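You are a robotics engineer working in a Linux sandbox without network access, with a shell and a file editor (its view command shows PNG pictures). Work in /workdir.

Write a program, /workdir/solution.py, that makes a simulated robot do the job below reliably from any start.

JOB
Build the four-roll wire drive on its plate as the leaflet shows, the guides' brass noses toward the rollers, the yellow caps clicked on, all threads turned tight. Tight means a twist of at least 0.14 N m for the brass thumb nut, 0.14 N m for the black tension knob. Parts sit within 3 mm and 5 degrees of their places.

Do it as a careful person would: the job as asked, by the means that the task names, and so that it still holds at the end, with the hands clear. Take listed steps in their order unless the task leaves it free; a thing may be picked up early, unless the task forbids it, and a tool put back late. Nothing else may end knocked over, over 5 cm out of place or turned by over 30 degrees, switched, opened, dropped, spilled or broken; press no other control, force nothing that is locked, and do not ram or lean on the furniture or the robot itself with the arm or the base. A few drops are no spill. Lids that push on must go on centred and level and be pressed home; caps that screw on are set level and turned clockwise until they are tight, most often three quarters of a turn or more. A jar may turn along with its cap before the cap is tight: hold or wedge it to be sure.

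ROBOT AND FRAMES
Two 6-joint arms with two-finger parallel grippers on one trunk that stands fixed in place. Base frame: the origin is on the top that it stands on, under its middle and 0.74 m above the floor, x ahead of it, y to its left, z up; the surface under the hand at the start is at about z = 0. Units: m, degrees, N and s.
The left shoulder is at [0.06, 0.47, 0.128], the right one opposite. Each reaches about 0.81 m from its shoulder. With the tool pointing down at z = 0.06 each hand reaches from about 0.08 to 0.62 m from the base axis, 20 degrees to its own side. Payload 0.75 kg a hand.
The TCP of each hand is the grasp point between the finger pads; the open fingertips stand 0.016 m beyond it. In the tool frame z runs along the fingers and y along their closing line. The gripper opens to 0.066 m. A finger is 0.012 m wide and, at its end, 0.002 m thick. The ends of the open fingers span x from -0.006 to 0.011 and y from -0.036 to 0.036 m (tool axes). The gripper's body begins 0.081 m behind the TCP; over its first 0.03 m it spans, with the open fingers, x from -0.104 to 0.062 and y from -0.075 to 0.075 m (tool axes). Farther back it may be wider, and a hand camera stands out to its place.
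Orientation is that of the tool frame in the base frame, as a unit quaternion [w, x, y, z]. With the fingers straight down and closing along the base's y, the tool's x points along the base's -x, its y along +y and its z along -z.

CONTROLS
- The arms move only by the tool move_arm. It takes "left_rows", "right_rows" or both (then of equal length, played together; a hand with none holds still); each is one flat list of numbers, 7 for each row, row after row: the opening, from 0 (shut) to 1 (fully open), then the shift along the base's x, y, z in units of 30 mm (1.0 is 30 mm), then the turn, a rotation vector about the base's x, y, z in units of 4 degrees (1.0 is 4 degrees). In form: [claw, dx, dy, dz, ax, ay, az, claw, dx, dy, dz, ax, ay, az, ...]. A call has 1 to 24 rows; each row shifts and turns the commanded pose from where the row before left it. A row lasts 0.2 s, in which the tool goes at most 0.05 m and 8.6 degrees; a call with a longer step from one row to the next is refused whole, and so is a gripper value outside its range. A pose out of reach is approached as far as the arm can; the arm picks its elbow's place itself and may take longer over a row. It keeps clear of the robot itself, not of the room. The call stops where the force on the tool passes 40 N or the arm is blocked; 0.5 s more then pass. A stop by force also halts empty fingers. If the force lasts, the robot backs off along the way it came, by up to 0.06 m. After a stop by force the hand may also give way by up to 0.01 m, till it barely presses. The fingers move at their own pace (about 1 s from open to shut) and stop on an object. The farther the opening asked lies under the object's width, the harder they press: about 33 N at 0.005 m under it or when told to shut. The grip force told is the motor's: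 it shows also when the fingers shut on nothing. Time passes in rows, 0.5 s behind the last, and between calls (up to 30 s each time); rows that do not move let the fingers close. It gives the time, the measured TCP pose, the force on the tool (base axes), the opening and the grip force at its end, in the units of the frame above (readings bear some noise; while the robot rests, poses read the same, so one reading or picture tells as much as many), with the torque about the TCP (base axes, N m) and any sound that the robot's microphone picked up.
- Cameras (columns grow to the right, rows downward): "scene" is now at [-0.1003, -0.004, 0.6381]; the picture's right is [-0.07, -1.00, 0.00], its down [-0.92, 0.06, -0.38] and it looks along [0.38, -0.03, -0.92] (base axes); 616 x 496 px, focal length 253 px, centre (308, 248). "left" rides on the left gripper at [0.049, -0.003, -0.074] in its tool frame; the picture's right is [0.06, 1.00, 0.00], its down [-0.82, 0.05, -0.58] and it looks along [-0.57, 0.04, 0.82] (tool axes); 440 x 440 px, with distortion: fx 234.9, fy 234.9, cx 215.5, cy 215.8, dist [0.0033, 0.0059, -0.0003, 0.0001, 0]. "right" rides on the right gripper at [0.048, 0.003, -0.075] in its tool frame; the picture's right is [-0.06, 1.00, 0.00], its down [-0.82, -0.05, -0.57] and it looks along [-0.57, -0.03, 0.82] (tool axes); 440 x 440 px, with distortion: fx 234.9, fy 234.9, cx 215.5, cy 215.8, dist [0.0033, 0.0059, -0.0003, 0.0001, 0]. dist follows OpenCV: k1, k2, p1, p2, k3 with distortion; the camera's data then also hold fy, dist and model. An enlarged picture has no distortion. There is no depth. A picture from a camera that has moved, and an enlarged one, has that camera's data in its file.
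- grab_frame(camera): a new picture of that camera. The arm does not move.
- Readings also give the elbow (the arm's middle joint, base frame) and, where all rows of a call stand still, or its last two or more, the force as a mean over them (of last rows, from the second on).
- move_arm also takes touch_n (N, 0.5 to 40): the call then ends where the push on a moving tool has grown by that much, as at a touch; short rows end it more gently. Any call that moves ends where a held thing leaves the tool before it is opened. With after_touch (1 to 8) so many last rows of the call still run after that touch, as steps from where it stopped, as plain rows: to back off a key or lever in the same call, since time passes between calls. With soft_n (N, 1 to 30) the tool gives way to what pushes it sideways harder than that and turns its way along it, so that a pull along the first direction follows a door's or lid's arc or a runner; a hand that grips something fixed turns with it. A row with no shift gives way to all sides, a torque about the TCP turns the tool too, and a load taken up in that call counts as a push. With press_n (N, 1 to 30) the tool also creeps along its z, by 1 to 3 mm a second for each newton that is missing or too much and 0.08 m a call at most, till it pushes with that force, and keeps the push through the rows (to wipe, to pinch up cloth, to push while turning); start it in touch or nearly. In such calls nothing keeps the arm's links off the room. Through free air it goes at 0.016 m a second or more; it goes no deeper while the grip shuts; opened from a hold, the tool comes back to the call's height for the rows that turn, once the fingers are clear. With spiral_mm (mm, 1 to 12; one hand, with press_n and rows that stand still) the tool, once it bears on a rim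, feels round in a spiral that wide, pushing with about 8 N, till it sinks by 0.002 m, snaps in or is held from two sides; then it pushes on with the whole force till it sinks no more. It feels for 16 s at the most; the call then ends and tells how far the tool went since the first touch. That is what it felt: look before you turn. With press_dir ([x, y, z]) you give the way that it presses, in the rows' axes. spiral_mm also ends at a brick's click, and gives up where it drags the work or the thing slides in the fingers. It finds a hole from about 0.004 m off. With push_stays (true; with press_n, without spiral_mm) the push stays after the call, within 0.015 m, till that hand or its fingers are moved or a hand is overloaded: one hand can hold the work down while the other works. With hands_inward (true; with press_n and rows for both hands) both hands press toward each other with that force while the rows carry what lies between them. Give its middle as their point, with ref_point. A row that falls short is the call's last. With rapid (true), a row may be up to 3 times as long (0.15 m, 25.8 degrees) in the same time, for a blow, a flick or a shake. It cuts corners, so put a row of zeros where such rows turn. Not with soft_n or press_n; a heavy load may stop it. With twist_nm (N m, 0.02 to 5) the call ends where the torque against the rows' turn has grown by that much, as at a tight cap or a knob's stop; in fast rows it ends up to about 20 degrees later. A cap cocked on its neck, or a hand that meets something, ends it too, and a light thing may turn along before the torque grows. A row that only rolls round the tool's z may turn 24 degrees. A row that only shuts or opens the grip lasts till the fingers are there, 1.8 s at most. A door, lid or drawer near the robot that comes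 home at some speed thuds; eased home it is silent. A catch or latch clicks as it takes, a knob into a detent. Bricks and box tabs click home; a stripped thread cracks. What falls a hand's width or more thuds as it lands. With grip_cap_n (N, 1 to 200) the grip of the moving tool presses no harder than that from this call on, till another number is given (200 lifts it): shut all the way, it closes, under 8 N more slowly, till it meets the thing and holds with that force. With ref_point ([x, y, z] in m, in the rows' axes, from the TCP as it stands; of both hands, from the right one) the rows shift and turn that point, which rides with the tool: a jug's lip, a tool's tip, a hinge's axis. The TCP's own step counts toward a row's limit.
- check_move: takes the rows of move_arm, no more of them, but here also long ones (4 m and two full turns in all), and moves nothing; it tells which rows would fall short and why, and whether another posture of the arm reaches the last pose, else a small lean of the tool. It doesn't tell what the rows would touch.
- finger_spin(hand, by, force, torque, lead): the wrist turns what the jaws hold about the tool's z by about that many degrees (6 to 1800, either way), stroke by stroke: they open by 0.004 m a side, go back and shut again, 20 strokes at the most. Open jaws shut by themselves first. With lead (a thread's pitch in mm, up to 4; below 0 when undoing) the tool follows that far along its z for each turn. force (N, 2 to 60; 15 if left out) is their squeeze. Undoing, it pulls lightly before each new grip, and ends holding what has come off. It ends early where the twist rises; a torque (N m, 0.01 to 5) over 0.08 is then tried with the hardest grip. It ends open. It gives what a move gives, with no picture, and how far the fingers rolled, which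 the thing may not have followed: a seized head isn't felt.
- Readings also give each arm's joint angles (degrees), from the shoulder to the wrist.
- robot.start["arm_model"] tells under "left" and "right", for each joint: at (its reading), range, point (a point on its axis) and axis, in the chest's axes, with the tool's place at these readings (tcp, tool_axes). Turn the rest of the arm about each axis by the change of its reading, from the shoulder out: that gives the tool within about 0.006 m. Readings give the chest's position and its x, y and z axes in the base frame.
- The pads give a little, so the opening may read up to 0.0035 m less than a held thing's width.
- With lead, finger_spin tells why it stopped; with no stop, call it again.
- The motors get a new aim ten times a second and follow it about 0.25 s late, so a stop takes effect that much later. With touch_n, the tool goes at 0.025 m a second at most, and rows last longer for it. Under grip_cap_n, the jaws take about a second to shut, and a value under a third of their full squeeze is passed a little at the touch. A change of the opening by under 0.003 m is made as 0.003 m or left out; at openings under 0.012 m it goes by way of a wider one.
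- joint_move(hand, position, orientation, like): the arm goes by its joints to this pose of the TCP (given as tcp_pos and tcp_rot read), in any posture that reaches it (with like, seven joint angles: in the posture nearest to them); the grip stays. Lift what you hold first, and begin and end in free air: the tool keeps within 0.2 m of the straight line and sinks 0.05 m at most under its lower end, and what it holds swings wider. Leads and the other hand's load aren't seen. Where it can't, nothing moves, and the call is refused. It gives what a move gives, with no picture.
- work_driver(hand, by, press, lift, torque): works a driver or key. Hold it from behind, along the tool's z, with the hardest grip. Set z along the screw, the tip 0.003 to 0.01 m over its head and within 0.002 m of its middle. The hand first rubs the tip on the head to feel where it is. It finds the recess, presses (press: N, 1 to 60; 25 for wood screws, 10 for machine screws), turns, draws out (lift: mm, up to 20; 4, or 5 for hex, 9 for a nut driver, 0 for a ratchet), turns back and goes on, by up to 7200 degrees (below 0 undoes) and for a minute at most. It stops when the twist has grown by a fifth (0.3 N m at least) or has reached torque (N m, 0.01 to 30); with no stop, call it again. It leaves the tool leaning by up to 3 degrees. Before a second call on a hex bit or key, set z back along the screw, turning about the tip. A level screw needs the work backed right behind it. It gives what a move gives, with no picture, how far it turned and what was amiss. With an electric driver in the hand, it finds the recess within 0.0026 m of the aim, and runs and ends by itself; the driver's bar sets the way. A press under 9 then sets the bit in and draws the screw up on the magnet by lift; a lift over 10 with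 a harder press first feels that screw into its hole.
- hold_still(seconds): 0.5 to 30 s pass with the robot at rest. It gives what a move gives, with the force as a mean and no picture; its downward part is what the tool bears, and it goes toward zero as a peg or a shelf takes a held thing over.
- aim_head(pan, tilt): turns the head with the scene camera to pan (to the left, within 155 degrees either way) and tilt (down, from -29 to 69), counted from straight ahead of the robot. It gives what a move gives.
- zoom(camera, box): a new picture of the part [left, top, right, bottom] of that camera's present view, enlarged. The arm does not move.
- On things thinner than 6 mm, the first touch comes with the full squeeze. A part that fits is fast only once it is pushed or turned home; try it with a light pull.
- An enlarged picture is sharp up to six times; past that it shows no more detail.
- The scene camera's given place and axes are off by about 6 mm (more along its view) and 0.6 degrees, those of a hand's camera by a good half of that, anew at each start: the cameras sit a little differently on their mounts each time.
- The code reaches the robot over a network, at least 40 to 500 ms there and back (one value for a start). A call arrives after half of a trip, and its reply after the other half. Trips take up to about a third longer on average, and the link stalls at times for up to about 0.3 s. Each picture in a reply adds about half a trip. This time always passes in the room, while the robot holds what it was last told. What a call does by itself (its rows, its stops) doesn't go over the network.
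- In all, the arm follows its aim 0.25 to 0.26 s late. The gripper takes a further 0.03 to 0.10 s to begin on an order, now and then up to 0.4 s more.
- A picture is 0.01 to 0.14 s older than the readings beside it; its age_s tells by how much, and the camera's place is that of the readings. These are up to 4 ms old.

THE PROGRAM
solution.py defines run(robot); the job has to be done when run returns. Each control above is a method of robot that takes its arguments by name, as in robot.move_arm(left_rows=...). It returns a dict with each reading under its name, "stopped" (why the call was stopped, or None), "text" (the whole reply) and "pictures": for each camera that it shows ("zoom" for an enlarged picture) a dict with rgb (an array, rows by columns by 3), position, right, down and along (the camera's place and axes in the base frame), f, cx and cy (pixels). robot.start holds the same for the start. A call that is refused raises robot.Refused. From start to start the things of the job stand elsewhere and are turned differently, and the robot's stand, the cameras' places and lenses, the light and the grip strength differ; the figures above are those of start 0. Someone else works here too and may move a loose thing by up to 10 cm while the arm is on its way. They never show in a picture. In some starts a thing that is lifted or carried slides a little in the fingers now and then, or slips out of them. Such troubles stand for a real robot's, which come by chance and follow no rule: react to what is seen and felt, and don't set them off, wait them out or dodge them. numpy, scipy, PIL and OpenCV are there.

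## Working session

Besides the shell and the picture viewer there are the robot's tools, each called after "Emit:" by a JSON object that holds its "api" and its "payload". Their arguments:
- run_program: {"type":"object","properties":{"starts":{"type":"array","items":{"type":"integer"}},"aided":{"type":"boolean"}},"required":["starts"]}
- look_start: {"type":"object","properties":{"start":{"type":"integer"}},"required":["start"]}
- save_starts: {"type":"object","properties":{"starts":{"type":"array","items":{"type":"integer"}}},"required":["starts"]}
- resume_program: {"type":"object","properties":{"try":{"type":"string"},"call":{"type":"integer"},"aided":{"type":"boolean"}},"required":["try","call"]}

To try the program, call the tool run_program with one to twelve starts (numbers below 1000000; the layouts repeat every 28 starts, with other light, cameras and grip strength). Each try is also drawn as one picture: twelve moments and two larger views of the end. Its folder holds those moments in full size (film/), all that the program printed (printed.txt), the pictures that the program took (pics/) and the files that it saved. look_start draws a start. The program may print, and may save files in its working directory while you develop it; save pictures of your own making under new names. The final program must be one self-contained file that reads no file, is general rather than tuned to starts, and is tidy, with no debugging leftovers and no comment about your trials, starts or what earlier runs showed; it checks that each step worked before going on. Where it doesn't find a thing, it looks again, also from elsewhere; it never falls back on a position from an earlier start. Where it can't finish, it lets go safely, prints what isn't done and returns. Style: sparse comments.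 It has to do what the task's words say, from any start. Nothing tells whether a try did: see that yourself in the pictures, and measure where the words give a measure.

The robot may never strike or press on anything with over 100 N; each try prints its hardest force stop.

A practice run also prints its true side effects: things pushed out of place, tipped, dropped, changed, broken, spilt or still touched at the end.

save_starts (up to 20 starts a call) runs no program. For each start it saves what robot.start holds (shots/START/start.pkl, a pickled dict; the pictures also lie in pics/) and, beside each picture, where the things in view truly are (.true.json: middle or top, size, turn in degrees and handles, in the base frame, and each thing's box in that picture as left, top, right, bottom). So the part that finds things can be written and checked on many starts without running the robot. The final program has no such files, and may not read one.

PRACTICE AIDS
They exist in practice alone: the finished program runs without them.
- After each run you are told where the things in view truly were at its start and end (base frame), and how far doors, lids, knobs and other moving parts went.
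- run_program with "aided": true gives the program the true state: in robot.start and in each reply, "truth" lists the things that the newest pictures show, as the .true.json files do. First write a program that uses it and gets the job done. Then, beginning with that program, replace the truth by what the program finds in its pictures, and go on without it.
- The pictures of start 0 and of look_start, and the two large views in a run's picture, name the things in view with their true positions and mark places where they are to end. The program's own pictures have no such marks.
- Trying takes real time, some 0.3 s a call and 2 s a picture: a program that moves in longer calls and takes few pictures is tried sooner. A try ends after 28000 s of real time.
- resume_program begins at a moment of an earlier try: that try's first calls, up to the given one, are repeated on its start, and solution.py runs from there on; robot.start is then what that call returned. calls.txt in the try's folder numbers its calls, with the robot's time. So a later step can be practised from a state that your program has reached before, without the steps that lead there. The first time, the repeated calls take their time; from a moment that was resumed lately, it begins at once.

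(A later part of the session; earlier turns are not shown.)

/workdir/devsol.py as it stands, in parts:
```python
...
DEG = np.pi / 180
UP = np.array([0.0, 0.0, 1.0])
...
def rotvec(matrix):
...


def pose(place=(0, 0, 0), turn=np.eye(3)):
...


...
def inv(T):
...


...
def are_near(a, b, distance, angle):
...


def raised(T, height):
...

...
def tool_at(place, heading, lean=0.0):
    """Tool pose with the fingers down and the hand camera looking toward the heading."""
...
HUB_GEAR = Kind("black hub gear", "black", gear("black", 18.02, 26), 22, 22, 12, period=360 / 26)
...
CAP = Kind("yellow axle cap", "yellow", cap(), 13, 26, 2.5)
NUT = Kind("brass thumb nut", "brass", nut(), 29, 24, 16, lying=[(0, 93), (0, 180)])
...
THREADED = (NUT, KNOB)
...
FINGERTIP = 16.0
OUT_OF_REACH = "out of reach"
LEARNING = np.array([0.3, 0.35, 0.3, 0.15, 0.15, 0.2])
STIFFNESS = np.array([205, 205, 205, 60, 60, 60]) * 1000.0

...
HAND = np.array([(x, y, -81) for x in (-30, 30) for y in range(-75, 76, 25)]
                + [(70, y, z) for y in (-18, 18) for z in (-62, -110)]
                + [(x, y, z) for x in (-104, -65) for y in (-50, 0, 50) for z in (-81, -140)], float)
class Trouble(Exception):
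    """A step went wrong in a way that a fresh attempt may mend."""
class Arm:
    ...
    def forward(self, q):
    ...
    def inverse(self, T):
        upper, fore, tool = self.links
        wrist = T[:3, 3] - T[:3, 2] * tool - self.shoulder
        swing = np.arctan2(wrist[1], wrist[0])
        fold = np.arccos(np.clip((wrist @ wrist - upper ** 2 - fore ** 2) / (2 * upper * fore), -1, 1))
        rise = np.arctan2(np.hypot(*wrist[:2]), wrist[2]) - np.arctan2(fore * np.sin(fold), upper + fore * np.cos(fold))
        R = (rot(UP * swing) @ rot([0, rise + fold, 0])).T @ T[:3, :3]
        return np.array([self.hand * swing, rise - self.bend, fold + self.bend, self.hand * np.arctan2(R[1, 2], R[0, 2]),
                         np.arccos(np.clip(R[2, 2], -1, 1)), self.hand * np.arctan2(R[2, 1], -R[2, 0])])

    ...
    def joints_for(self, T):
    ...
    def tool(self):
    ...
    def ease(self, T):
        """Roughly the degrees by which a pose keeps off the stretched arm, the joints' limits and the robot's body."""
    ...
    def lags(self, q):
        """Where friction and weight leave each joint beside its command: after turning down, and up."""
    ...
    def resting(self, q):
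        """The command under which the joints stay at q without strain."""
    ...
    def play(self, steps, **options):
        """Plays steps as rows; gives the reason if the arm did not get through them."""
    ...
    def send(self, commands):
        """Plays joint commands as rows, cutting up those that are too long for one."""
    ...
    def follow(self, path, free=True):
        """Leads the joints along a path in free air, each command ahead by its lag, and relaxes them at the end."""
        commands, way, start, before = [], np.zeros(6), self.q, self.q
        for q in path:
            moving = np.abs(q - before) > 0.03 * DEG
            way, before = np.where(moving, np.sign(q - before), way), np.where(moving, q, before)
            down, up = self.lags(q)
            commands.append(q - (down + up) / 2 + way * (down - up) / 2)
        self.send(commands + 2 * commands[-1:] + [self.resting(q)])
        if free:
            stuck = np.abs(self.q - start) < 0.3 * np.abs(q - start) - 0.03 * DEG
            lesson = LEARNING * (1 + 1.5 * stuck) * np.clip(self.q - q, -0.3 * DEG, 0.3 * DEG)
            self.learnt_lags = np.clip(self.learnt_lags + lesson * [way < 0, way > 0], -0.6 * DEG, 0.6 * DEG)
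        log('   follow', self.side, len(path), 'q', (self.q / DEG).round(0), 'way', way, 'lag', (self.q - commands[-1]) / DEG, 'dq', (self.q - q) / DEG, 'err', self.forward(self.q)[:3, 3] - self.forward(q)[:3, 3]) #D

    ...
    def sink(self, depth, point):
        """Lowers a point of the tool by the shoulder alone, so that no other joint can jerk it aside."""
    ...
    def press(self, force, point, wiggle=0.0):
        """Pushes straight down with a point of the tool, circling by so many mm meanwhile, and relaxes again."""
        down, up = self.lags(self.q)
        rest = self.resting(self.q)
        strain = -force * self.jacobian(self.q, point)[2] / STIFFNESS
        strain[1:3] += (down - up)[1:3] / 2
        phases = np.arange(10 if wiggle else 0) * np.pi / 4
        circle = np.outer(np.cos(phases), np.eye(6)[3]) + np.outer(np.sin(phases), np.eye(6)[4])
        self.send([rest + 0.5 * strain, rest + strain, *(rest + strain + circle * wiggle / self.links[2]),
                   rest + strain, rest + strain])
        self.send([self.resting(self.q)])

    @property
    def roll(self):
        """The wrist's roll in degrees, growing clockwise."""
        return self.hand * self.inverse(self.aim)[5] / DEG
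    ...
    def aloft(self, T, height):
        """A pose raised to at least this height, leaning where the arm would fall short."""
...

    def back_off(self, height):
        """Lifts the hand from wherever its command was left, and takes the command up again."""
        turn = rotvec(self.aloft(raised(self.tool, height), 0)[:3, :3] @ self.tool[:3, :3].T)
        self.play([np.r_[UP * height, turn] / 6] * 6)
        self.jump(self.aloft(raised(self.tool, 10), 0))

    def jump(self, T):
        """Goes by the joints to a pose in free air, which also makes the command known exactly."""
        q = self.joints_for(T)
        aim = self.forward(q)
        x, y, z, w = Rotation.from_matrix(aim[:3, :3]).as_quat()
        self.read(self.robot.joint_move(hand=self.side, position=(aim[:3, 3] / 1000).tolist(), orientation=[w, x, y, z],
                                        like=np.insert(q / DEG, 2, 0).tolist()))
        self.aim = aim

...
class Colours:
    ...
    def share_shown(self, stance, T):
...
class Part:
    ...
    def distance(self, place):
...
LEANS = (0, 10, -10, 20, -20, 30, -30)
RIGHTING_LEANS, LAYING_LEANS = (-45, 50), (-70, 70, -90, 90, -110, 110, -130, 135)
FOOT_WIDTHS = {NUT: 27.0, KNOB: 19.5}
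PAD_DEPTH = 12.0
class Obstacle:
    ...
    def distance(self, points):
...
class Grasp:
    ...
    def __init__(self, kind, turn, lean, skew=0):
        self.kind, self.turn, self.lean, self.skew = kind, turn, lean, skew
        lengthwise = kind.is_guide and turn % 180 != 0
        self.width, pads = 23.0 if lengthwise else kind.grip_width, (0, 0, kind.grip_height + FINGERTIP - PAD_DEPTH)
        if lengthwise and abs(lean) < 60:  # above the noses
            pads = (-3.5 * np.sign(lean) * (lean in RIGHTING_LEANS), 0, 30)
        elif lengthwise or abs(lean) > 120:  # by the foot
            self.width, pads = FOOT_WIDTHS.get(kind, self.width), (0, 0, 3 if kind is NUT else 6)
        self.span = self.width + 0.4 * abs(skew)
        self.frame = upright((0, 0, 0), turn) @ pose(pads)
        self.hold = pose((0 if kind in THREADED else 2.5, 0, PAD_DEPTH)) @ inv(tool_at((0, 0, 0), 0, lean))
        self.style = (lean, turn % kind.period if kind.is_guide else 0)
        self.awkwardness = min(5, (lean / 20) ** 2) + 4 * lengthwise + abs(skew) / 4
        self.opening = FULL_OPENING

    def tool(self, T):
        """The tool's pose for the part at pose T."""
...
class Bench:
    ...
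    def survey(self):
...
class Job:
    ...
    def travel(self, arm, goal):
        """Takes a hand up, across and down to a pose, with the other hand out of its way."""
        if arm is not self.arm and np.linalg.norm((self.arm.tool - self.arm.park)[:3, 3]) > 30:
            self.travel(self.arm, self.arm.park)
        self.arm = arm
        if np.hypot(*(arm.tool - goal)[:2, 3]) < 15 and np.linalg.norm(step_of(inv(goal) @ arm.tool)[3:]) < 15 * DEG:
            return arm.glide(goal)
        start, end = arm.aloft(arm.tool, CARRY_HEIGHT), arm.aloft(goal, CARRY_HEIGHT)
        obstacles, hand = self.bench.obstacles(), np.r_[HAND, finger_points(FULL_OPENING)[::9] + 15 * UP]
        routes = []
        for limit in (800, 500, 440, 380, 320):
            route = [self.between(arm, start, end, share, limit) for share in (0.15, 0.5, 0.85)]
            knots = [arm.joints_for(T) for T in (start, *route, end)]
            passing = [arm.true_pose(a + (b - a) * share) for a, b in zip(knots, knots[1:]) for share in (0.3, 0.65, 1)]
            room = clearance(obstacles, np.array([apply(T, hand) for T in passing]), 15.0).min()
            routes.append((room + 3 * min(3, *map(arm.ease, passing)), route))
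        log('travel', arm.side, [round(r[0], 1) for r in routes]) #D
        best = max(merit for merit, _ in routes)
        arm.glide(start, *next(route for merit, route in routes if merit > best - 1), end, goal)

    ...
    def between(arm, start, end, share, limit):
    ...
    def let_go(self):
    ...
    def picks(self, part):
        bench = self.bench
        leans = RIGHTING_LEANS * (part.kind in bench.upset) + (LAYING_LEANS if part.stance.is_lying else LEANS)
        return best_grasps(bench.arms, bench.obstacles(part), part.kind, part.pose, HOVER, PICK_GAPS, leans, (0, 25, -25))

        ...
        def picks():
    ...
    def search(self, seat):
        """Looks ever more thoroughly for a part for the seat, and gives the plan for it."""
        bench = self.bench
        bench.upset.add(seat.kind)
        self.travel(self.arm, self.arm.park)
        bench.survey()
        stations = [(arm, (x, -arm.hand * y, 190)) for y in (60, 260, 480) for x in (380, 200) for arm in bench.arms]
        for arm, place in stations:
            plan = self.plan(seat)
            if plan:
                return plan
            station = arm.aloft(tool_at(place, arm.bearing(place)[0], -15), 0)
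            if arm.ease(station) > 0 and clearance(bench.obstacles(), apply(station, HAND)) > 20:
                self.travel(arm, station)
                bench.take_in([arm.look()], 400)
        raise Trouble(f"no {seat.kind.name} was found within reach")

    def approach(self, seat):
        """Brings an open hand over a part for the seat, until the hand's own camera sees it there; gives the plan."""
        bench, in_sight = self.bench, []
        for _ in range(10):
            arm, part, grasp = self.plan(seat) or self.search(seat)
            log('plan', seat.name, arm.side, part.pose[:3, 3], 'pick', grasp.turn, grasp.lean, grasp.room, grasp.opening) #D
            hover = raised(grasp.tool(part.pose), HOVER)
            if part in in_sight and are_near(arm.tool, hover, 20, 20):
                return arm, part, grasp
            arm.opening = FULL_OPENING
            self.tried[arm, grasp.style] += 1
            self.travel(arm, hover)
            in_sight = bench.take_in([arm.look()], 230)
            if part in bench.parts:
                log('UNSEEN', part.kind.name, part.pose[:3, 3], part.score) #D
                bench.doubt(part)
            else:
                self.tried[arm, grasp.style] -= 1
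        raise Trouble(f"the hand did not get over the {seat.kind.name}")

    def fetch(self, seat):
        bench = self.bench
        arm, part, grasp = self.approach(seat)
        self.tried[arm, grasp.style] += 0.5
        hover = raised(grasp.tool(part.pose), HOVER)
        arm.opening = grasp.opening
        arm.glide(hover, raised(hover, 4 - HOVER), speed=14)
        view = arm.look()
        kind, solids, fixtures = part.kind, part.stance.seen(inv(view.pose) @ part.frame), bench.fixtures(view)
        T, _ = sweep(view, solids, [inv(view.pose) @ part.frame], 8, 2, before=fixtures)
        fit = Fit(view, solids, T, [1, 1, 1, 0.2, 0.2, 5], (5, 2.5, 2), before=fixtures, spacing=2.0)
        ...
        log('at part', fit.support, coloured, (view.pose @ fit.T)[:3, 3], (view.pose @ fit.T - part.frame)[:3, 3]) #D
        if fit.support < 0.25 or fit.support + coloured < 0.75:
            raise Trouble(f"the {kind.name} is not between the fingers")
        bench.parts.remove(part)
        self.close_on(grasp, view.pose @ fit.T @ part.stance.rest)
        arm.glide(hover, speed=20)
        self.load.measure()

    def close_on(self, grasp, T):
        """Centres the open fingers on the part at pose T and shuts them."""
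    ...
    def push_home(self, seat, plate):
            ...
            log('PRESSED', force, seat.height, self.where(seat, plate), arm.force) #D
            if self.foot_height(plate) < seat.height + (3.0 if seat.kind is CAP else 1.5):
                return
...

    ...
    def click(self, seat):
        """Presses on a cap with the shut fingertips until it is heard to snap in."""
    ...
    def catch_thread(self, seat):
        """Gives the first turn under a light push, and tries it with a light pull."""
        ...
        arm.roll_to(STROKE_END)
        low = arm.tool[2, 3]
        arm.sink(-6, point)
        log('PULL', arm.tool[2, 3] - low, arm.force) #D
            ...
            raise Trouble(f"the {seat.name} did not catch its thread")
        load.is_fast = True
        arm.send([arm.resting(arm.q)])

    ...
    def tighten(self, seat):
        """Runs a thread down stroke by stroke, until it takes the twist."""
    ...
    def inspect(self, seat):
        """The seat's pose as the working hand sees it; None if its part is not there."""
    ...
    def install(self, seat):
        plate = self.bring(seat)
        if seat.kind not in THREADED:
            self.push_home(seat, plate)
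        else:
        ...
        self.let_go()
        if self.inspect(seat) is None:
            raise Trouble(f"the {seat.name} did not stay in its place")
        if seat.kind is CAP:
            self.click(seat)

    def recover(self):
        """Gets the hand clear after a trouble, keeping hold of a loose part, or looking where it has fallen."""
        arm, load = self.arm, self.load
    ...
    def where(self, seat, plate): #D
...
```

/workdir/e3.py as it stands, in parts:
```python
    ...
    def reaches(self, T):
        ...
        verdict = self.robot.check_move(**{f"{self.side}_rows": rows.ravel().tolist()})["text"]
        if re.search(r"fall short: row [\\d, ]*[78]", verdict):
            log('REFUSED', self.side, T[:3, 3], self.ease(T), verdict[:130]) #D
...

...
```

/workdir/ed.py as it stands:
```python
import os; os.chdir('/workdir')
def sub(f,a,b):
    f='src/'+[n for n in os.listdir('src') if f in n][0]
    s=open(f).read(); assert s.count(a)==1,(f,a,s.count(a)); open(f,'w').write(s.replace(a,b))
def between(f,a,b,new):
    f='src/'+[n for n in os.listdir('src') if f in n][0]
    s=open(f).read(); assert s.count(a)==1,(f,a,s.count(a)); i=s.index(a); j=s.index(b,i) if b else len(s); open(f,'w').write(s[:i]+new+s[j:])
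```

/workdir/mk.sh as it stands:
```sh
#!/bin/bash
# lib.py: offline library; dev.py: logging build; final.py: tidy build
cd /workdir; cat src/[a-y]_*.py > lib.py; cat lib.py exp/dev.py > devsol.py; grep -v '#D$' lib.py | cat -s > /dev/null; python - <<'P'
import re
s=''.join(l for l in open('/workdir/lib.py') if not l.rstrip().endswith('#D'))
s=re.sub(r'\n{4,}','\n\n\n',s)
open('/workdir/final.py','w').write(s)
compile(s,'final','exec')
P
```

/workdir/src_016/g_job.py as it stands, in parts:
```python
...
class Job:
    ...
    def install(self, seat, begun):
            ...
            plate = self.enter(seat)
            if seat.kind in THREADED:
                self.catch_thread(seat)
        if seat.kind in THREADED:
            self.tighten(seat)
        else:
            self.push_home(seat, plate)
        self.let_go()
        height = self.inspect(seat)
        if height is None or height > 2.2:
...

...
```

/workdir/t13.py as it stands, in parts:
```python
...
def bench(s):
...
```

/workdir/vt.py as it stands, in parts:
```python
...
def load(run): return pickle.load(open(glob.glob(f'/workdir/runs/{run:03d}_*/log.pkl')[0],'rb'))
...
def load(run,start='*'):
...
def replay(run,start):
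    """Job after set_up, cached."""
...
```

View /workdir/v/a.png

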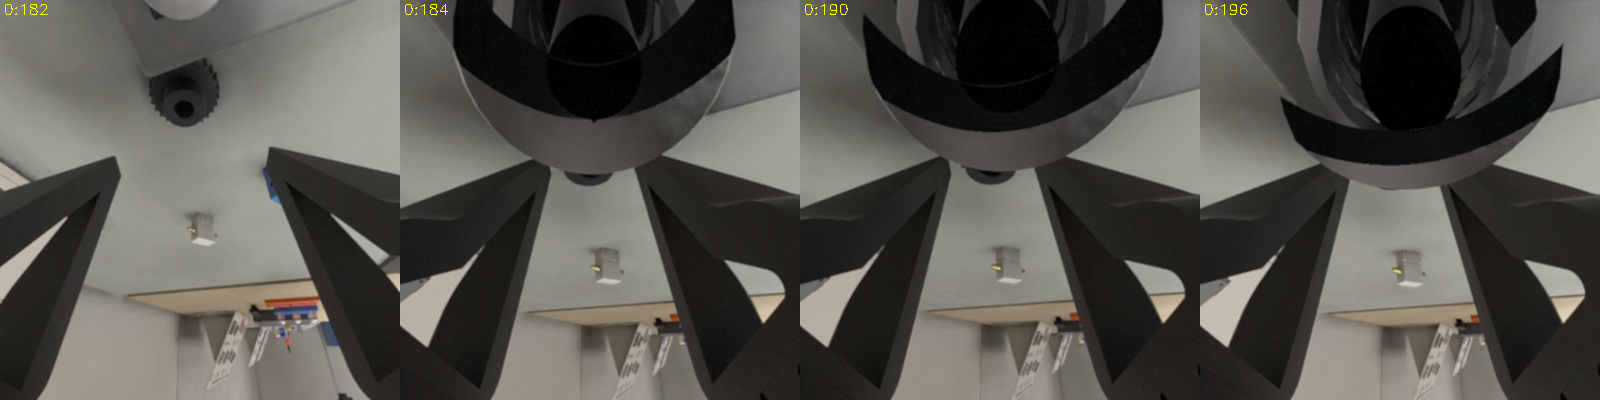

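```bash
cd /workdir && cat > e2.py <<'E'
from ed import *
sub('arm','''[(70, y, z) for y in (-18, 18) for z in (-62, -110)]''','''[(x, y, z) for x, z in ((48, -70), (70, -62), (70, -110)) for y in (-18, 0, 18)]''')
sub('arm','''(2 * upper * fore), -1, 1))
        rise''','''(2 * upper * fore), -1, np.cos(LEAST_FOLD)))
        rise''')
sub('arm','''OUT_OF_REACH = "out of reach"
''','''OUT_OF_REACH = "out of reach"
LEAST_FOLD = 8 * DEG  # an elbow that has gone through straight does not come back
''')
between('arm','''        """Leads the joints along a path''','''        if free:''','''        """Leads the joints that have to move along a path, each command ahead by its lag, and relaxes them at the end."""
        commands, way, start, before, held = [], np.zeros(6), self.q, self.q, self.inverse(self.aim)
        for q in path:
            moving = np.abs(q - before) > 0.03 * DEG
            way, before = np.where(moving, np.sign(q - before), way), np.where(moving, q, before)
            down, up = self.lags(q)
            commands.append(np.select([way < 0, way > 0], [q - down, q - up], held))
        self.send(commands + 2 * commands[-1:] + [np.where(way, self.resting(q), held)])
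''')
between('arm','''    def back_off(self, height):''','''        aim = self.forward(q)
        x, y''','''    def back_off(self, height):
        """Lifts the hand from wherever a stop has left its command, and takes the command up again."""
        turn = rotvec(self.aloft(raised(self.tool, height), 0)[:3, :3] @ self.tool[:3, :3].T)
        self.play([np.r_[UP * height, turn] / 6] * 6)
        self.jump(self.aloft(self.tool, 0))

    def jump(self, T):
        """Goes by the joints to a pose in free air, which also makes the command known exactly."""
        q = self.resting(self.joints_for(T))
''')
sub('arm','''        if re.search(r"fall short: row [\\d, ]*[78]", verdict):''','''        if re.search(r"fall short: row [\\d, ]*[78]", verdict) and "other arm" not in verdict:''')
sub('arm','''        self.send([rest + 0.5 * strain, rest + strain, *(rest + strain + circle * wiggle / self.links[2]),
                   rest + strain, rest + strain])
        self.send([self.resting(self.q)])
''','''        self.send([rest + 0.5 * strain, rest + strain, *(rest + strain + circle * wiggle / self.links[2]),
                   rest + strain, rest + strain])
        self.relax()

    def relax(self):
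        self.send([self.resting(self.q)])
''')
between('job','''        if arm is not self.arm and np''','''        if np.hypot(*(arm.tool - goal)''','''        if arm is not self.arm:
            if not are_near(self.arm.tool, self.arm.park, 30, 30):
                self.travel(self.arm, self.arm.park)
            self.arm = arm
            arm.jump(arm.park)  # a stop of the other arm has reset this one's command too
''')
sub('job','''        low = arm.tool[2, 3]
        arm.sink(-6, point)''','''        arm.relax()
        low = arm.tool[2, 3]
        arm.sink(-6, point)''')
sub('job','''        load.is_fast = True
        arm.send([arm.resting(arm.q)])''','''        load.is_fast = True
        arm.relax()''')
between('job','''        if seat.kind not in THREADED:
            self.push_home''','''        if self.inspect(seat) is None''','''        if seat.kind in THREADED:
            if not self.load.is_fast:
                self.catch_thread(seat)
            self.tighten(seat)
        elif seat.kind is not CAP:
            self.push_home(seat, plate)
        self.let_go()
''')
sub('job','''        if seat.kind is CAP:
            self.click(seat)
''','''        if seat.kind is CAP:
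            self.click(seat)
        elif seat.kind in THREADED:
            self.arm.back_off(20)
''')
sub('job','''seat.height + (3.0 if seat.kind is CAP else 1.5)''','''seat.height + 1.5''')
sub('job','''        bench.survey()
        stations''','''        bench.survey()
        for arm in bench.arms:
            arm.refused.clear()
        stations''')
sub('job','''        self.tried[arm, grasp.style] += 0.5
''','''        self.tried[arm, grasp.style] += 1
''')
sub('job','''        if fit.support < 0.25 or fit.support + coloured < 0.75:
            raise Trouble(f"the {kind.name} is not between the fingers")
        bench.parts.remove(part)
        self.close_on(grasp, view.pose @ fit.T @ part.stance.rest)
''','''        is_seen = fit.support > 0.25 and fit.support + coloured > 0.75
        if not is_seen and colours.share_shown(part.stance, inv(view.pose) @ part.frame) > 0.15:
            raise Trouble(f"the {kind.name} is not between the fingers")
        bench.parts.remove(part)
        self.close_on(grasp, view.pose @ fit.T @ part.stance.rest if is_seen else part.pose)
''')
sub('grasp','''FOOT_WIDTHS =''','''EDGE_LEAN = -25  # takes a part beside the arm's own stand with the edges of the fingers
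FOOT_WIDTHS =''')
sub('grasp','''        self.hold = pose((0 if kind in THREADED else 2.5, 0, PAD_DEPTH)) @ inv(tool_at((0, 0, 0), 0, lean))''','''        across = 7 if lean == EDGE_LEAN else 0 if kind in THREADED else 2.5
        self.hold = pose((across, 0, PAD_DEPTH)) @ inv(tool_at((0, 0, 0), 0, lean))''')
sub('grasp','''+ 4 * lengthwise + abs(skew) / 4''','''+ 4 * lengthwise + abs(skew) / 4 + 2 * (lean == EDGE_LEAN)''')
sub('job','''(LAYING_LEANS if part.stance.is_lying else LEANS)''','''(LAYING_LEANS if part.stance.is_lying else (*LEANS, EDGE_LEAN))''')
E
python e2.py && ./mk.sh && cp devsol.py solution.py && cat > t45.py <<'E'
from vt import *
for st,kind,pos in ((12,NUT,(46,-349,0)),(2,HUB_GEAR,(127,54,0)),(0,HUB_GEAR,(391,63,0)),(2,NUT,(-12,-183,0))):
    L,j=replay(20,st)
    part=min(j.bench.parts,key=lambda p:p.distance(pos)); print(st,part.kind.name,part.middle)
    for (a,s),(c,g) in j.picks(part).items(): print('  ',a.side,s,round(c,1),g.turn,round(g.room,1),round(a.ease(g.tool(part.pose)),1))
E
python t45.py
```

```text
12 brass thumb nut [  49.29 -351.74   14.49]
   right (-20, 0) 10.8 105 1.9 2.4
   right (-30, 0) 11.2 105 1.9 2.3
   right (-25, 0) 7.1 105 8.2 5.2
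2 black hub gear [129.41  53.42  10.93]
   right (10, 0) 6.5 0 4.6 1.6
   right (20, 0) 10.7 345 2.1 1.2
0 black hub gear [390.94  66.6   10.86]
   left (0, 0) 2.2 270 12.0 27.3
   left (10, 0) 2.4 270 12.0 32.7
   left (-10, 0) 3.1 255 12.0 22.1
   left (20, 0) 3.1 285 12.0 27.4
   left (-20, 0) 3.8 45 10.5 27.2
   left (30, 0) 4.4 255 12.0 35.3
   left (-30, 0) 5.3 45 10.3 25.4
   left (-25, 0) 6.3 45 12.0 26.2
2 brass thumb nut [  -7.39 -185.58   14.53]
   right (0, 0) 2.2 150 12.0 26.9
   right (10, 0) 2.4 90 12.0 24.2
   right (-10, 0) 2.5 150 12.0 22.9
   right (20, 0) 3.2 150 12.0 24.9
   left (20, 0) 5.0 270 12.0 8.2
   right (-20, 0) 3.3 150 12.0 18.9
   right (30, 0) 4.5 150 12.0 24.3
   left (30, 0) 4.8 300 12.0 11.8
   right (-30, 0) 4.7 150 12.0 15.8
   left (-30, 0) 6.5 45 12.0 7.2
   right (-25, 0) 6.0 150 12.0 16.6
   left (-25, 0) 8.4 45 12.0 7.4
```

Emit:
{"api": "run_program", "payload": {"starts": [0,2,12,6,10,11,13,7]}}

```text
start 0: the program ran to its end; ended at 793 s after 442 calls; force stops 0; side effects: none; picture: runs/022_start0/film.png
truly, at the start (base frame, m): cream drive gear middle [0.284, 0.35, 0.011], turned 120.0 degrees; black hub gear middle [0.349, 0.236, 0.011], turned 141.0 degrees; red feed roller middle [0.457, -0.173, 0.006], turned 170.0 degrees; black hub gear middle [0.165, -0.004, 0.011], turned -100.0 degrees; red feed roller middle [0.306, -0.36, 0.006], turned 38.0 degrees; black hub gear middle [0.391, 0.063, 0.011], turned -35.0 degrees; green pressure roller middle [0.286, -0.496, 0.006], turned -139.0 degrees; black hub gear middle [0.112, 0.064, 0.011], turned -41.0 degrees; green pressure roller middle [0.462, -0.355, 0.006], turned -104.0 degrees; blue inlet guide middle [0.34, 0.159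, 0.016], turned 124.0 degrees; white middle guide middle [0.426, 0.211, 0.016], turned -50.0 degrees; orange outlet guide middle [0.225, 0.078, 0.016], turned -172.0 degrees; brass thumb nut middle [0.401, -0.277, 0.015], turned -102.0 degrees; brass thumb nut middle [0.217, -0.182, 0.015], turned 89.0 degrees; yellow axle cap middle [0.207, -0.37, 0.007], turned 125.0 degrees; yellow axle cap middle [0.372, -0.34, 0.007], turned 112.0 degrees
truly, at the end (base frame, m): cream drive gear middle [0.278, -0.08, 0.055], turned 73.0 degrees; black hub gear middle [0.334, -0.042, 0.055], turned 157.0 degrees; red feed roller middle [0.457, -0.173, 0.006], turned 170.0 degrees; black hub gear middle [0.296, -0.042, 0.055], turned -147.0 degrees; red feed roller middle [0.306, -0.36, 0.006], turned 38.0 degrees; black hub gear middle [0.176, -0.1, 0.018], turned 104.0 degrees; green pressure roller middle [0.286, -0.496, 0.006], turned -139.0 degrees; black hub gear middle [0.296, -0.118, 0.055], turned -25.0 degrees; green pressure roller middle [0.462, -0.355, 0.006], turned -104.0 degrees; blue inlet guide middle [0.34, 0.159, 0.016], turned 124.0 degrees; white middle guide middle [0.426, 0.211, 0.016], turned -50.0 degrees; orange outlet guide middle [0.225, 0.078, 0.016], turned -172.0 degrees; brass thumb nut middle [0.401, -0.277, 0.015], turned -102.0 degrees; brass thumb nut middle [0.217, -0.182, 0.015], turned 89.0 degrees; yellow axle cap middle [0.207, -0.37, 0.007], turned 125.0 degrees; yellow axle cap middle [0.372, -0.34, 0.007], turned 112.0 degrees
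Stopped: the black hub gear (rear right) did not go onto its peg. Not done: black hub gear (rear right), red feed roller (front left), red feed roller (front right), green pressure roller (rear left), green pressure roller (rear right), white middle guide (middle), blue inlet guide (left), orange outlet guide (right), yellow axle cap (rear left), yellow axle cap (rear right), brass thumb nut (front left), brass thumb nut (front right), black tension knob (left), black tension knob (right).

start 2: the program ran to its end; ended at 1210 s after 844 calls; force stops 0; side effects: none; picture: runs/022_start2/film.png
truly, at the start (base frame, m): cream drive gear middle [0.055, 0.101, 0.011], turned 160.0 degrees; black hub gear middle [0.127, 0.054, 0.011], turned 20.0 degrees; red feed roller middle [0.337, -0.361, 0.006], turned 28.0 degrees; black hub gear middle [0.471, 0.331, 0.011], turned -88.0 degrees; red feed roller middle [0.084, -0.076, 0.006], turned 56.0 degrees; black hub gear middle [0.414, 0.186, 0.011], turned -168.0 degrees; green pressure roller middle [0.311, -0.137, 0.006], turned 65.0 degrees; black hub gear middle [0.13, 0.295, 0.011], turned 177.0 degrees; green pressure roller middle [0.218, -0.285, 0.006], turned 77.0 degrees; blue inlet guide middle [0.286, 0.185, 0.016], turned -121.0 degrees; white middle guide middle [0.135, 0.135, 0.016], turned -108.0 degrees; orange outlet guide middle [0.207, 0.459, 0.016], turned 136.0 degrees; brass thumb nut middle [0.292, -0.232, 0.015], turned -94.0 degrees; brass thumb nut middle [-0.012, -0.183, 0.015], turned 104.0 degrees; yellow axle cap middle [0.416, -0.327, 0.007], turned -129.0 degrees; yellow axle cap middle [0.227, -0.218, 0.007], turned -76.0 degrees
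truly, at the end (base frame, m): cream drive gear middle [0.178, 0.02, 0.055], turned -142.0 degrees; black hub gear middle [0.234, -0.018, 0.055], turned 48.0 degrees; red feed roller middle [0.196, 0.058, 0.06], turned 44.0 degrees; black hub gear middle [0.196, 0.058, 0.055], turned -165.0 degrees; red feed roller middle [0.196, -0.018, 0.06], turned 26.0 degrees; black hub gear middle [0.196, -0.018, 0.055], turned -137.0 degrees; green pressure roller middle [0.233, -0.018, 0.06], turned -10.0 degrees; black hub gear middle [0.234, 0.058, 0.055], turned -137.0 degrees; green pressure roller middle [0.234, 0.058, 0.06], turned 63.0 degrees; blue inlet guide middle [0.215, 0.096, 0.058], turned -90.0 degrees; white middle guide middle [0.215, 0.02, 0.058], turned -90.0 degrees; orange outlet guide middle [0.215, -0.056, 0.058], turned -90.0 degrees; brass thumb nut middle [0.196, 0.058, 0.081], turned -63.0 degrees; brass thumb nut middle [0.196, -0.018, 0.081], turned 29.0 degrees; yellow axle cap middle [0.234, -0.018, 0.073], turned -39.0 degrees; yellow axle cap middle [0.234, 0.058, 0.073], turned -60.0 degrees
The wire drive is built.

start 12: the program ran to its end; ended at 1247 s after 842 calls; force stops 0; side effects: none; picture: runs/022_start12/film.png
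truly, at the start (base frame, m): cream drive gear middle [0.154, 0.023, 0.011], turned -38.0 degrees; black hub gear middle [0.378, -0.006, 0.011], turned -101.0 degrees; red feed roller middle [0.333, -0.439, 0.006], turned -37.0 degrees; black hub gear middle [0.374, 0.172, 0.011], turned -145.0 degrees; red feed roller middle [0.461, -0.281, 0.006], turned -109.0 degrees; black hub gear middle [0.303, 0.111, 0.011], turned -94.0 degrees; green pressure roller middle [0.23, -0.421, 0.006], turned 57.0 degrees; black hub gear middle [0.267, 0.271, 0.011], turned 170.0 degrees; green pressure roller middle [0.106, -0.071, 0.006], turned 73.0 degrees; blue inlet guide middle [0.196, 0.092, 0.016], turned 30.0 degrees; white middle guide middle [0.158, 0.167, 0.016], turned 141.0 degrees; orange outlet guide middle [0.084, 0.132, 0.016], turned -84.0 degrees; brass thumb nut middle [0.275, -0.298, 0.015], turned -117.0 degrees; brass thumb nut middle [0.046, -0.349, 0.015], turned 24.0 degrees; yellow axle cap middle [0.469, -0.466, 0.007], turned -114.0 degrees; yellow axle cap middle [0.062, -0.164, 0.007], turned 14.0 degrees
truly, at the end (base frame, m): cream drive gear middle [0.228, -0.08, 0.055], turned 7.0 degrees; black hub gear middle [0.246, -0.118, 0.055], turned -116.0 degrees; red feed roller middle [0.247, -0.042, 0.06], turned -11.0 degrees; black hub gear middle [0.246, -0.042, 0.055], turned 169.0 degrees; red feed roller middle [0.247, -0.118, 0.06], turned -47.0 degrees; black hub gear middle [0.284, -0.042, 0.055], turned -65.0 degrees; green pressure roller middle [0.284, -0.042, 0.06], turned 72.0 degrees; black hub gear middle [0.284, -0.118, 0.055], turned -148.0 degrees; green pressure roller middle [0.284, -0.118, 0.06], turned 84.0 degrees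; blue inlet guide middle [0.265, -0.004, 0.058], turned -90.0 degrees; white middle guide middle [0.265, -0.08, 0.058], turned 90.0 degrees; orange outlet guide middle [0.265, -0.156, 0.058], turned -90.0 degrees; brass thumb nut middle [0.246, -0.042, 0.081], turned -103.0 degrees; brass thumb nut middle [0.246, -0.118, 0.081], turned -19.0 degrees; yellow axle cap middle [0.284, -0.042, 0.073], turned -54.0 degrees; yellow axle cap middle [0.284, -0.118, 0.073], turned 13.0 degrees
The wire drive is built.

start 6: the program ran to its end; ended at 1230 s after 816 calls; force stops 0; side effects: none; picture: runs/022_start6/film.png
truly, at the start (base frame, m): cream drive gear middle [0.214, 0.033, 0.011], turned 57.0 degrees; black hub gear middle [0.262, 0.35, 0.011], turned -8.0 degrees; red feed roller middle [0.451, -0.114, 0.006], turned -121.0 degrees; black hub gear middle [0.168, 0.122, 0.011], turned 119.0 degrees; red feed roller middle [0.22, -0.476, 0.006], turned -32.0 degrees; black hub gear middle [0.516, 0.214, 0.011], turned 71.0 degrees; green pressure roller middle [0.383, -0.221, 0.006], turned -59.0 degrees; black hub gear middle [0.408, 0.132, 0.011], turned 34.0 degrees; green pressure roller middle [0.435, -0.307, 0.006], turned -96.0 degrees; blue inlet guide middle [0.23, 0.181, 0.016], turned -40.0 degrees; white middle guide middle [0.383, 0.353, 0.016], turned 99.0 degrees; orange outlet guide middle [0.415, 0.208, 0.016], turned -178.0 degrees; brass thumb nut middle [0.063, -0.125, 0.015], turned 27.0 degrees; brass thumb nut middle [0.503, -0.215, 0.015], turned -153.0 degrees; yellow axle cap middle [0.219, -0.155, 0.007], turned 96.0 degrees; yellow axle cap middle [0.219, -0.106, 0.007], turned -30.0 degrees
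truly, at the end (base frame, m): cream drive gear middle [0.278, -0.03, 0.055], turned 117.0 degrees; black hub gear middle [0.334, -0.068, 0.055], turned -23.0 degrees; red feed roller middle [0.296, -0.068, 0.06], turned 120.0 degrees; black hub gear middle [0.334, 0.008, 0.055], turned 144.0 degrees; red feed roller middle [0.297, 0.008, 0.06], turned -1.0 degrees; black hub gear middle [0.296, -0.068, 0.055], turned 44.0 degrees; green pressure roller middle [0.334, -0.068, 0.06], turned -74.0 degrees; black hub gear middle [0.296, 0.008, 0.055], turned -31.0 degrees; green pressure roller middle [0.334, 0.008, 0.06], turned -98.0 degrees; blue inlet guide middle [0.315, 0.046, 0.058], turned -90.0 degrees; white middle guide middle [0.315, -0.03, 0.058], turned 90.0 degrees; orange outlet guide middle [0.315, -0.106, 0.058], turned -90.0 degrees; brass thumb nut middle [0.296, -0.068, 0.081], turned 29.0 degrees; brass thumb nut middle [0.296, 0.008, 0.081], turned 177.0 degrees; yellow axle cap middle [0.334, 0.008, 0.073], turned 112.0 degrees; yellow axle cap middle [0.334, -0.068, 0.073], turned -148.0 degrees
The wire drive is built.

start 10: the program ran to its end; ended at 1211 s after 778 calls; force stops 0; side effects: none; picture: runs/022_start10/film.png
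truly, at the start (base frame, m): cream drive gear middle [0.051, 0.201, 0.011], turned 66.0 degrees; black hub gear middle [0.309, 0.201, 0.011], turned 5.0 degrees; red feed roller middle [0.337, -0.323, 0.006], turned -33.0 degrees; black hub gear middle [0.124, -0.011, 0.011], turned 134.0 degrees; red feed roller middle [0.2, -0.288, 0.006], turned 174.0 degrees; black hub gear middle [0.459, 0.176, 0.011], turned -31.0 degrees; green pressure roller middle [0.227, -0.16, 0.006], turned -100.0 degrees; black hub gear middle [0.405, 0.078, 0.011], turned 43.0 degrees; green pressure roller middle [0.15, -0.148, 0.006], turned -68.0 degrees; blue inlet guide middle [0.103, 0.335, 0.016], turned 20.0 degrees; white middle guide middle [0.401, 0.288, 0.016], turned -47.0 degrees; orange outlet guide middle [0.118, 0.141, 0.016], turned 23.0 degrees; brass thumb nut middle [0.184, -0.345, 0.015], turned 116.0 degrees; brass thumb nut middle [0.264, -0.242, 0.015], turned -36.0 degrees; yellow axle cap middle [0.499, -0.288, 0.007], turned -80.0 degrees; yellow axle cap middle [0.259, -0.297, 0.007], turned 102.0 degrees
truly, at the end (base frame, m): cream drive gear middle [0.228, 0.02, 0.055], turned 96.0 degrees; black hub gear middle [0.246, 0.058, 0.055], turned -9.0 degrees; red feed roller middle [0.246, 0.059, 0.06], turned -33.0 degrees; black hub gear middle [0.284, -0.018, 0.055], turned 134.0 degrees; red feed roller middle [0.246, -0.018, 0.06], turned -81.0 degrees; black hub gear middle [0.246, -0.018, 0.055], turned 14.0 degrees; green pressure roller middle [0.284, 0.059, 0.06], turned -130.0 degrees; black hub gear middle [0.284, 0.058, 0.055], turned 104.0 degrees; green pressure roller middle [0.284, -0.018, 0.06], turned -113.0 degrees; blue inlet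 guide middle [0.265, 0.095, 0.058], turned -90.0 degrees; white middle guide middle [0.265, 0.02, 0.058], turned -90.0 degrees; orange outlet guide middle [0.265, -0.055, 0.058], turned -90.0 degrees; brass thumb nut middle [0.246, -0.018, 0.081], turned 137.0 degrees; brass thumb nut middle [0.246, 0.058, 0.081], turned -5.0 degrees; yellow axle cap middle [0.284, -0.018, 0.073], turned -4.0 degrees; yellow axle cap middle [0.284, 0.058, 0.073], turned -2.0 degrees
The wire drive is built.

start 11: the program ran to its end; ended at 1405 s after 763 calls; force stops 0; side effects: none; picture: runs/022_start11/film.png
truly, at the start (base frame, m): cream drive gear middle [0.152, 0.093, 0.011], turned -151.0 degrees; black hub gear middle [0.433, 0.095, 0.011], turned -168.0 degrees; red feed roller middle [0.313, -0.376, 0.006], turned 171.0 degrees; black hub gear middle [0.138, 0.213, 0.011], turned -65.0 degrees; red feed roller middle [0.299, -0.241, 0.006], turned 84.0 degrees; black hub gear middle [0.379, 0.018, 0.011], turned 45.0 degrees; green pressure roller middle [0.383, -0.156, 0.006], turned 19.0 degrees; black hub gear middle [0.314, 0.109, 0.011], turned -122.0 degrees; green pressure roller middle [0.177, -0.031, 0.006], turned -36.0 degrees; blue inlet guide middle [0.293, 0.37, 0.016], turned -138.0 degrees; white middle guide middle [0.233, 0.277, 0.016], turned 111.0 degrees; orange outlet guide middle [0.219, 0.088, 0.016], turned 169.0 degrees; brass thumb nut middle [0.456, -0.136, 0.015], turned 44.0 degrees; brass thumb nut middle [0.326, -0.318, 0.015], turned 5.0 degrees; yellow axle cap middle [0.428, -0.363, 0.007], turned -31.0 degrees; yellow axle cap middle [0.1, -0.155, 0.007], turned -84.0 degrees
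truly, at the end (base frame, m): cream drive gear middle [0.228, -0.08, 0.055], turned -166.0 degrees; black hub gear middle [0.284, -0.118, 0.055], turned 179.0 degrees; red feed roller middle [0.246, -0.042, 0.06], turned 168.0 degrees; black hub gear middle [0.284, -0.042, 0.055], turned -19.0 degrees; red feed roller middle [0.246, -0.118, 0.06], turned 143.0 degrees; black hub gear middle [0.246, -0.118, 0.055], turned -30.0 degrees; green pressure roller middle [0.284, -0.042, 0.06], turned 94.0 degrees; black hub gear middle [0.246, -0.042, 0.055], turned -153.0 degrees; green pressure roller middle [0.177, -0.031, 0.006], turned -36.0 degrees; blue inlet guide middle [0.293, 0.37, 0.016], turned -138.0 degrees; white middle guide middle [0.233, 0.277, 0.016], turned 111.0 degrees; orange outlet guide middle [0.219, 0.088, 0.016], turned 169.0 degrees; brass thumb nut middle [0.456, -0.136, 0.015], turned 44.0 degrees; brass thumb nut middle [0.326, -0.318, 0.015], turned 5.0 degrees; yellow axle cap middle [0.428, -0.363, 0.007], turned -31.0 degrees; yellow axle cap middle [0.1, -0.155, 0.007], turned -84.0 degrees
Stopped: no green pressure roller was found within reach. Not done: green pressure roller (rear right), white middle guide (middle), blue inlet guide (left), orange outlet guide (right), yellow axle cap (rear left), yellow axle cap (rear right), brass thumb nut (front left), brass thumb nut (front right), black tension knob (left), black tension knob (right).

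start 13: the program ran to its end; ended at 1318 s after 797 calls; force stops 0; side effects: none; picture: runs/022_start13/film.png
truly, at the start (base frame, m): cream drive gear middle [0.108, -0.048, 0.011], turned -172.0 degrees; black hub gear middle [0.384, 0.27, 0.011], turned 69.0 degrees; red feed roller middle [0.158, -0.268, 0.006], turned 111.0 degrees; black hub gear middle [0.341, 0.392, 0.011], turned 157.0 degrees; red feed roller middle [0.429, -0.321, 0.006], turned 50.0 degrees; black hub gear middle [0.472, 0.385, 0.011], turned -55.0 degrees; green pressure roller middle [0.159, 0.025, 0.006], turned -65.0 degrees; black hub gear middle [0.534, 0.259, 0.011], turned -134.0 degrees; green pressure roller middle [0.335, -0.271, 0.006], turned -128.0 degrees; blue inlet guide middle [0.191, 0.384, 0.016], turned 169.0 degrees; white middle guide middle [0.305, 0.203, 0.016], turned -176.0 degrees; orange outlet guide middle [0.503, 0.116, 0.016], turned 161.0 degrees; brass thumb nut middle [0.218, -0.232, 0.015], turned -121.0 degrees; brass thumb nut middle [0.194, -0.044, 0.015], turned 136.0 degrees; yellow axle cap middle [0.493, -0.073, 0.007], turned -25.0 degrees; yellow axle cap middle [0.351, -0.118, 0.007], turned 59.0 degrees
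truly, at the end (base frame, m): cream drive gear middle [0.278, 0.02, 0.055], turned -174.0 degrees; black hub gear middle [0.296, -0.018, 0.055], turned 57.0 degrees; red feed roller middle [0.296, -0.018, 0.06], turned -161.0 degrees; black hub gear middle [0.334, 0.058, 0.055], turned 135.0 degrees; red feed roller middle [0.295, 0.058, 0.06], turned 74.0 degrees; green pressure roller middle [0.333, 0.059, 0.06], turned -17.0 degrees; black hub gear middle [0.334, -0.018, 0.055], turned -134.0 degrees; green pressure roller middle [0.334, -0.017, 0.06], turned -128.0 degrees; blue inlet guide middle [0.315, 0.095, 0.058], turned -90.0 degrees; white middle guide middle [0.315, 0.02, 0.058], turned 90.0 degrees; orange outlet guide middle [0.315, -0.055, 0.058], turned -90.0 degrees; brass thumb nut middle [0.296, -0.018, 0.081], turned -116.0 degrees; brass thumb nut middle [0.296, 0.058, 0.081], turned 166.0 degrees; yellow axle cap middle [0.334, 0.058, 0.074], turned -11.0 degrees; yellow axle cap middle [0.334, -0.018, 0.073], turned 28.0 degrees; black tension knob middle [0.369, 0.106, 0.084], turned -156.0 degrees
The wire drive is built.

start 7: the program ran to its end; ended at 1844 s after 950 calls; force stops 0; side effects: none; picture: runs/022_start7/film.png
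truly, at the start (base frame, m): cream drive gear middle [0.158, 0.128, 0.011], turned 115.0 degrees; black hub gear middle [0.231, 0.286, 0.011], turned -108.0 degrees; red feed roller middle [0.274, -0.077, 0.006], turned -154.0 degrees; black hub gear middle [0.464, 0.266, 0.011], turned 25.0 degrees; red feed roller middle [0.205, -0.008, 0.006], turned 138.0 degrees; black hub gear middle [0.582, 0.387, 0.011], turned 158.0 degrees; green pressure roller middle [0.499, -0.028, 0.006], turned -171.0 degrees; black hub gear middle [0.356, 0.526, 0.011], turned -36.0 degrees; green pressure roller middle [0.425, -0.147, 0.006], turned -170.0 degrees; blue inlet guide middle [0.234, 0.413, 0.016], turned -15.0 degrees; white middle guide middle [0.307, 0.443, 0.016], turned -70.0 degrees; orange outlet guide middle [0.442, 0.384, 0.016], turned -163.0 degrees; brass thumb nut middle [0.224, 0.061, 0.015], turned 34.0 degrees; brass thumb nut middle [0.204, -0.26, 0.015], turned -112.0 degrees; yellow axle cap middle [0.349, -0.039, 0.007], turned -143.0 degrees; yellow axle cap middle [0.485, 0.047, 0.007], turned 170.0 degrees
truly, at the end (base frame, m): cream drive gear middle [0.278, 0.12, 0.055], turned 115.0 degrees; black hub gear middle [0.334, 0.158, 0.055], turned -94.0 degrees; red feed roller middle [0.297, 0.082, 0.06], turned -137.0 degrees; black hub gear middle [0.296, 0.158, 0.055], turned -36.0 degrees; red feed roller middle [0.297, 0.158, 0.06], turned -75.0 degrees; black hub gear middle [0.334, 0.082, 0.055], turned -77.0 degrees; green pressure roller middle [0.334, 0.157, 0.06], turned -128.0 degrees; black hub gear middle [0.296, 0.082, 0.055], turned -92.0 degrees; green pressure roller middle [0.334, 0.082, 0.06], turned 141.0 degrees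; blue inlet guide middle [0.315, 0.196, 0.058], turned -90.0 degrees; white middle guide middle [0.315, 0.12, 0.058], turned -90.0 degrees; orange outlet guide middle [0.315, 0.045, 0.058], turned -90.0 degrees; brass thumb nut middle [0.296, 0.082, 0.081], turned -137.0 degrees; brass thumb nut middle [0.296, 0.158, 0.081], turned -79.0 degrees; yellow axle cap middle [0.334, 0.158, 0.073], turned 92.0 degrees; yellow axle cap middle [0.334, 0.082, 0.073], turned 20.0 degrees
The wire drive is built.
```

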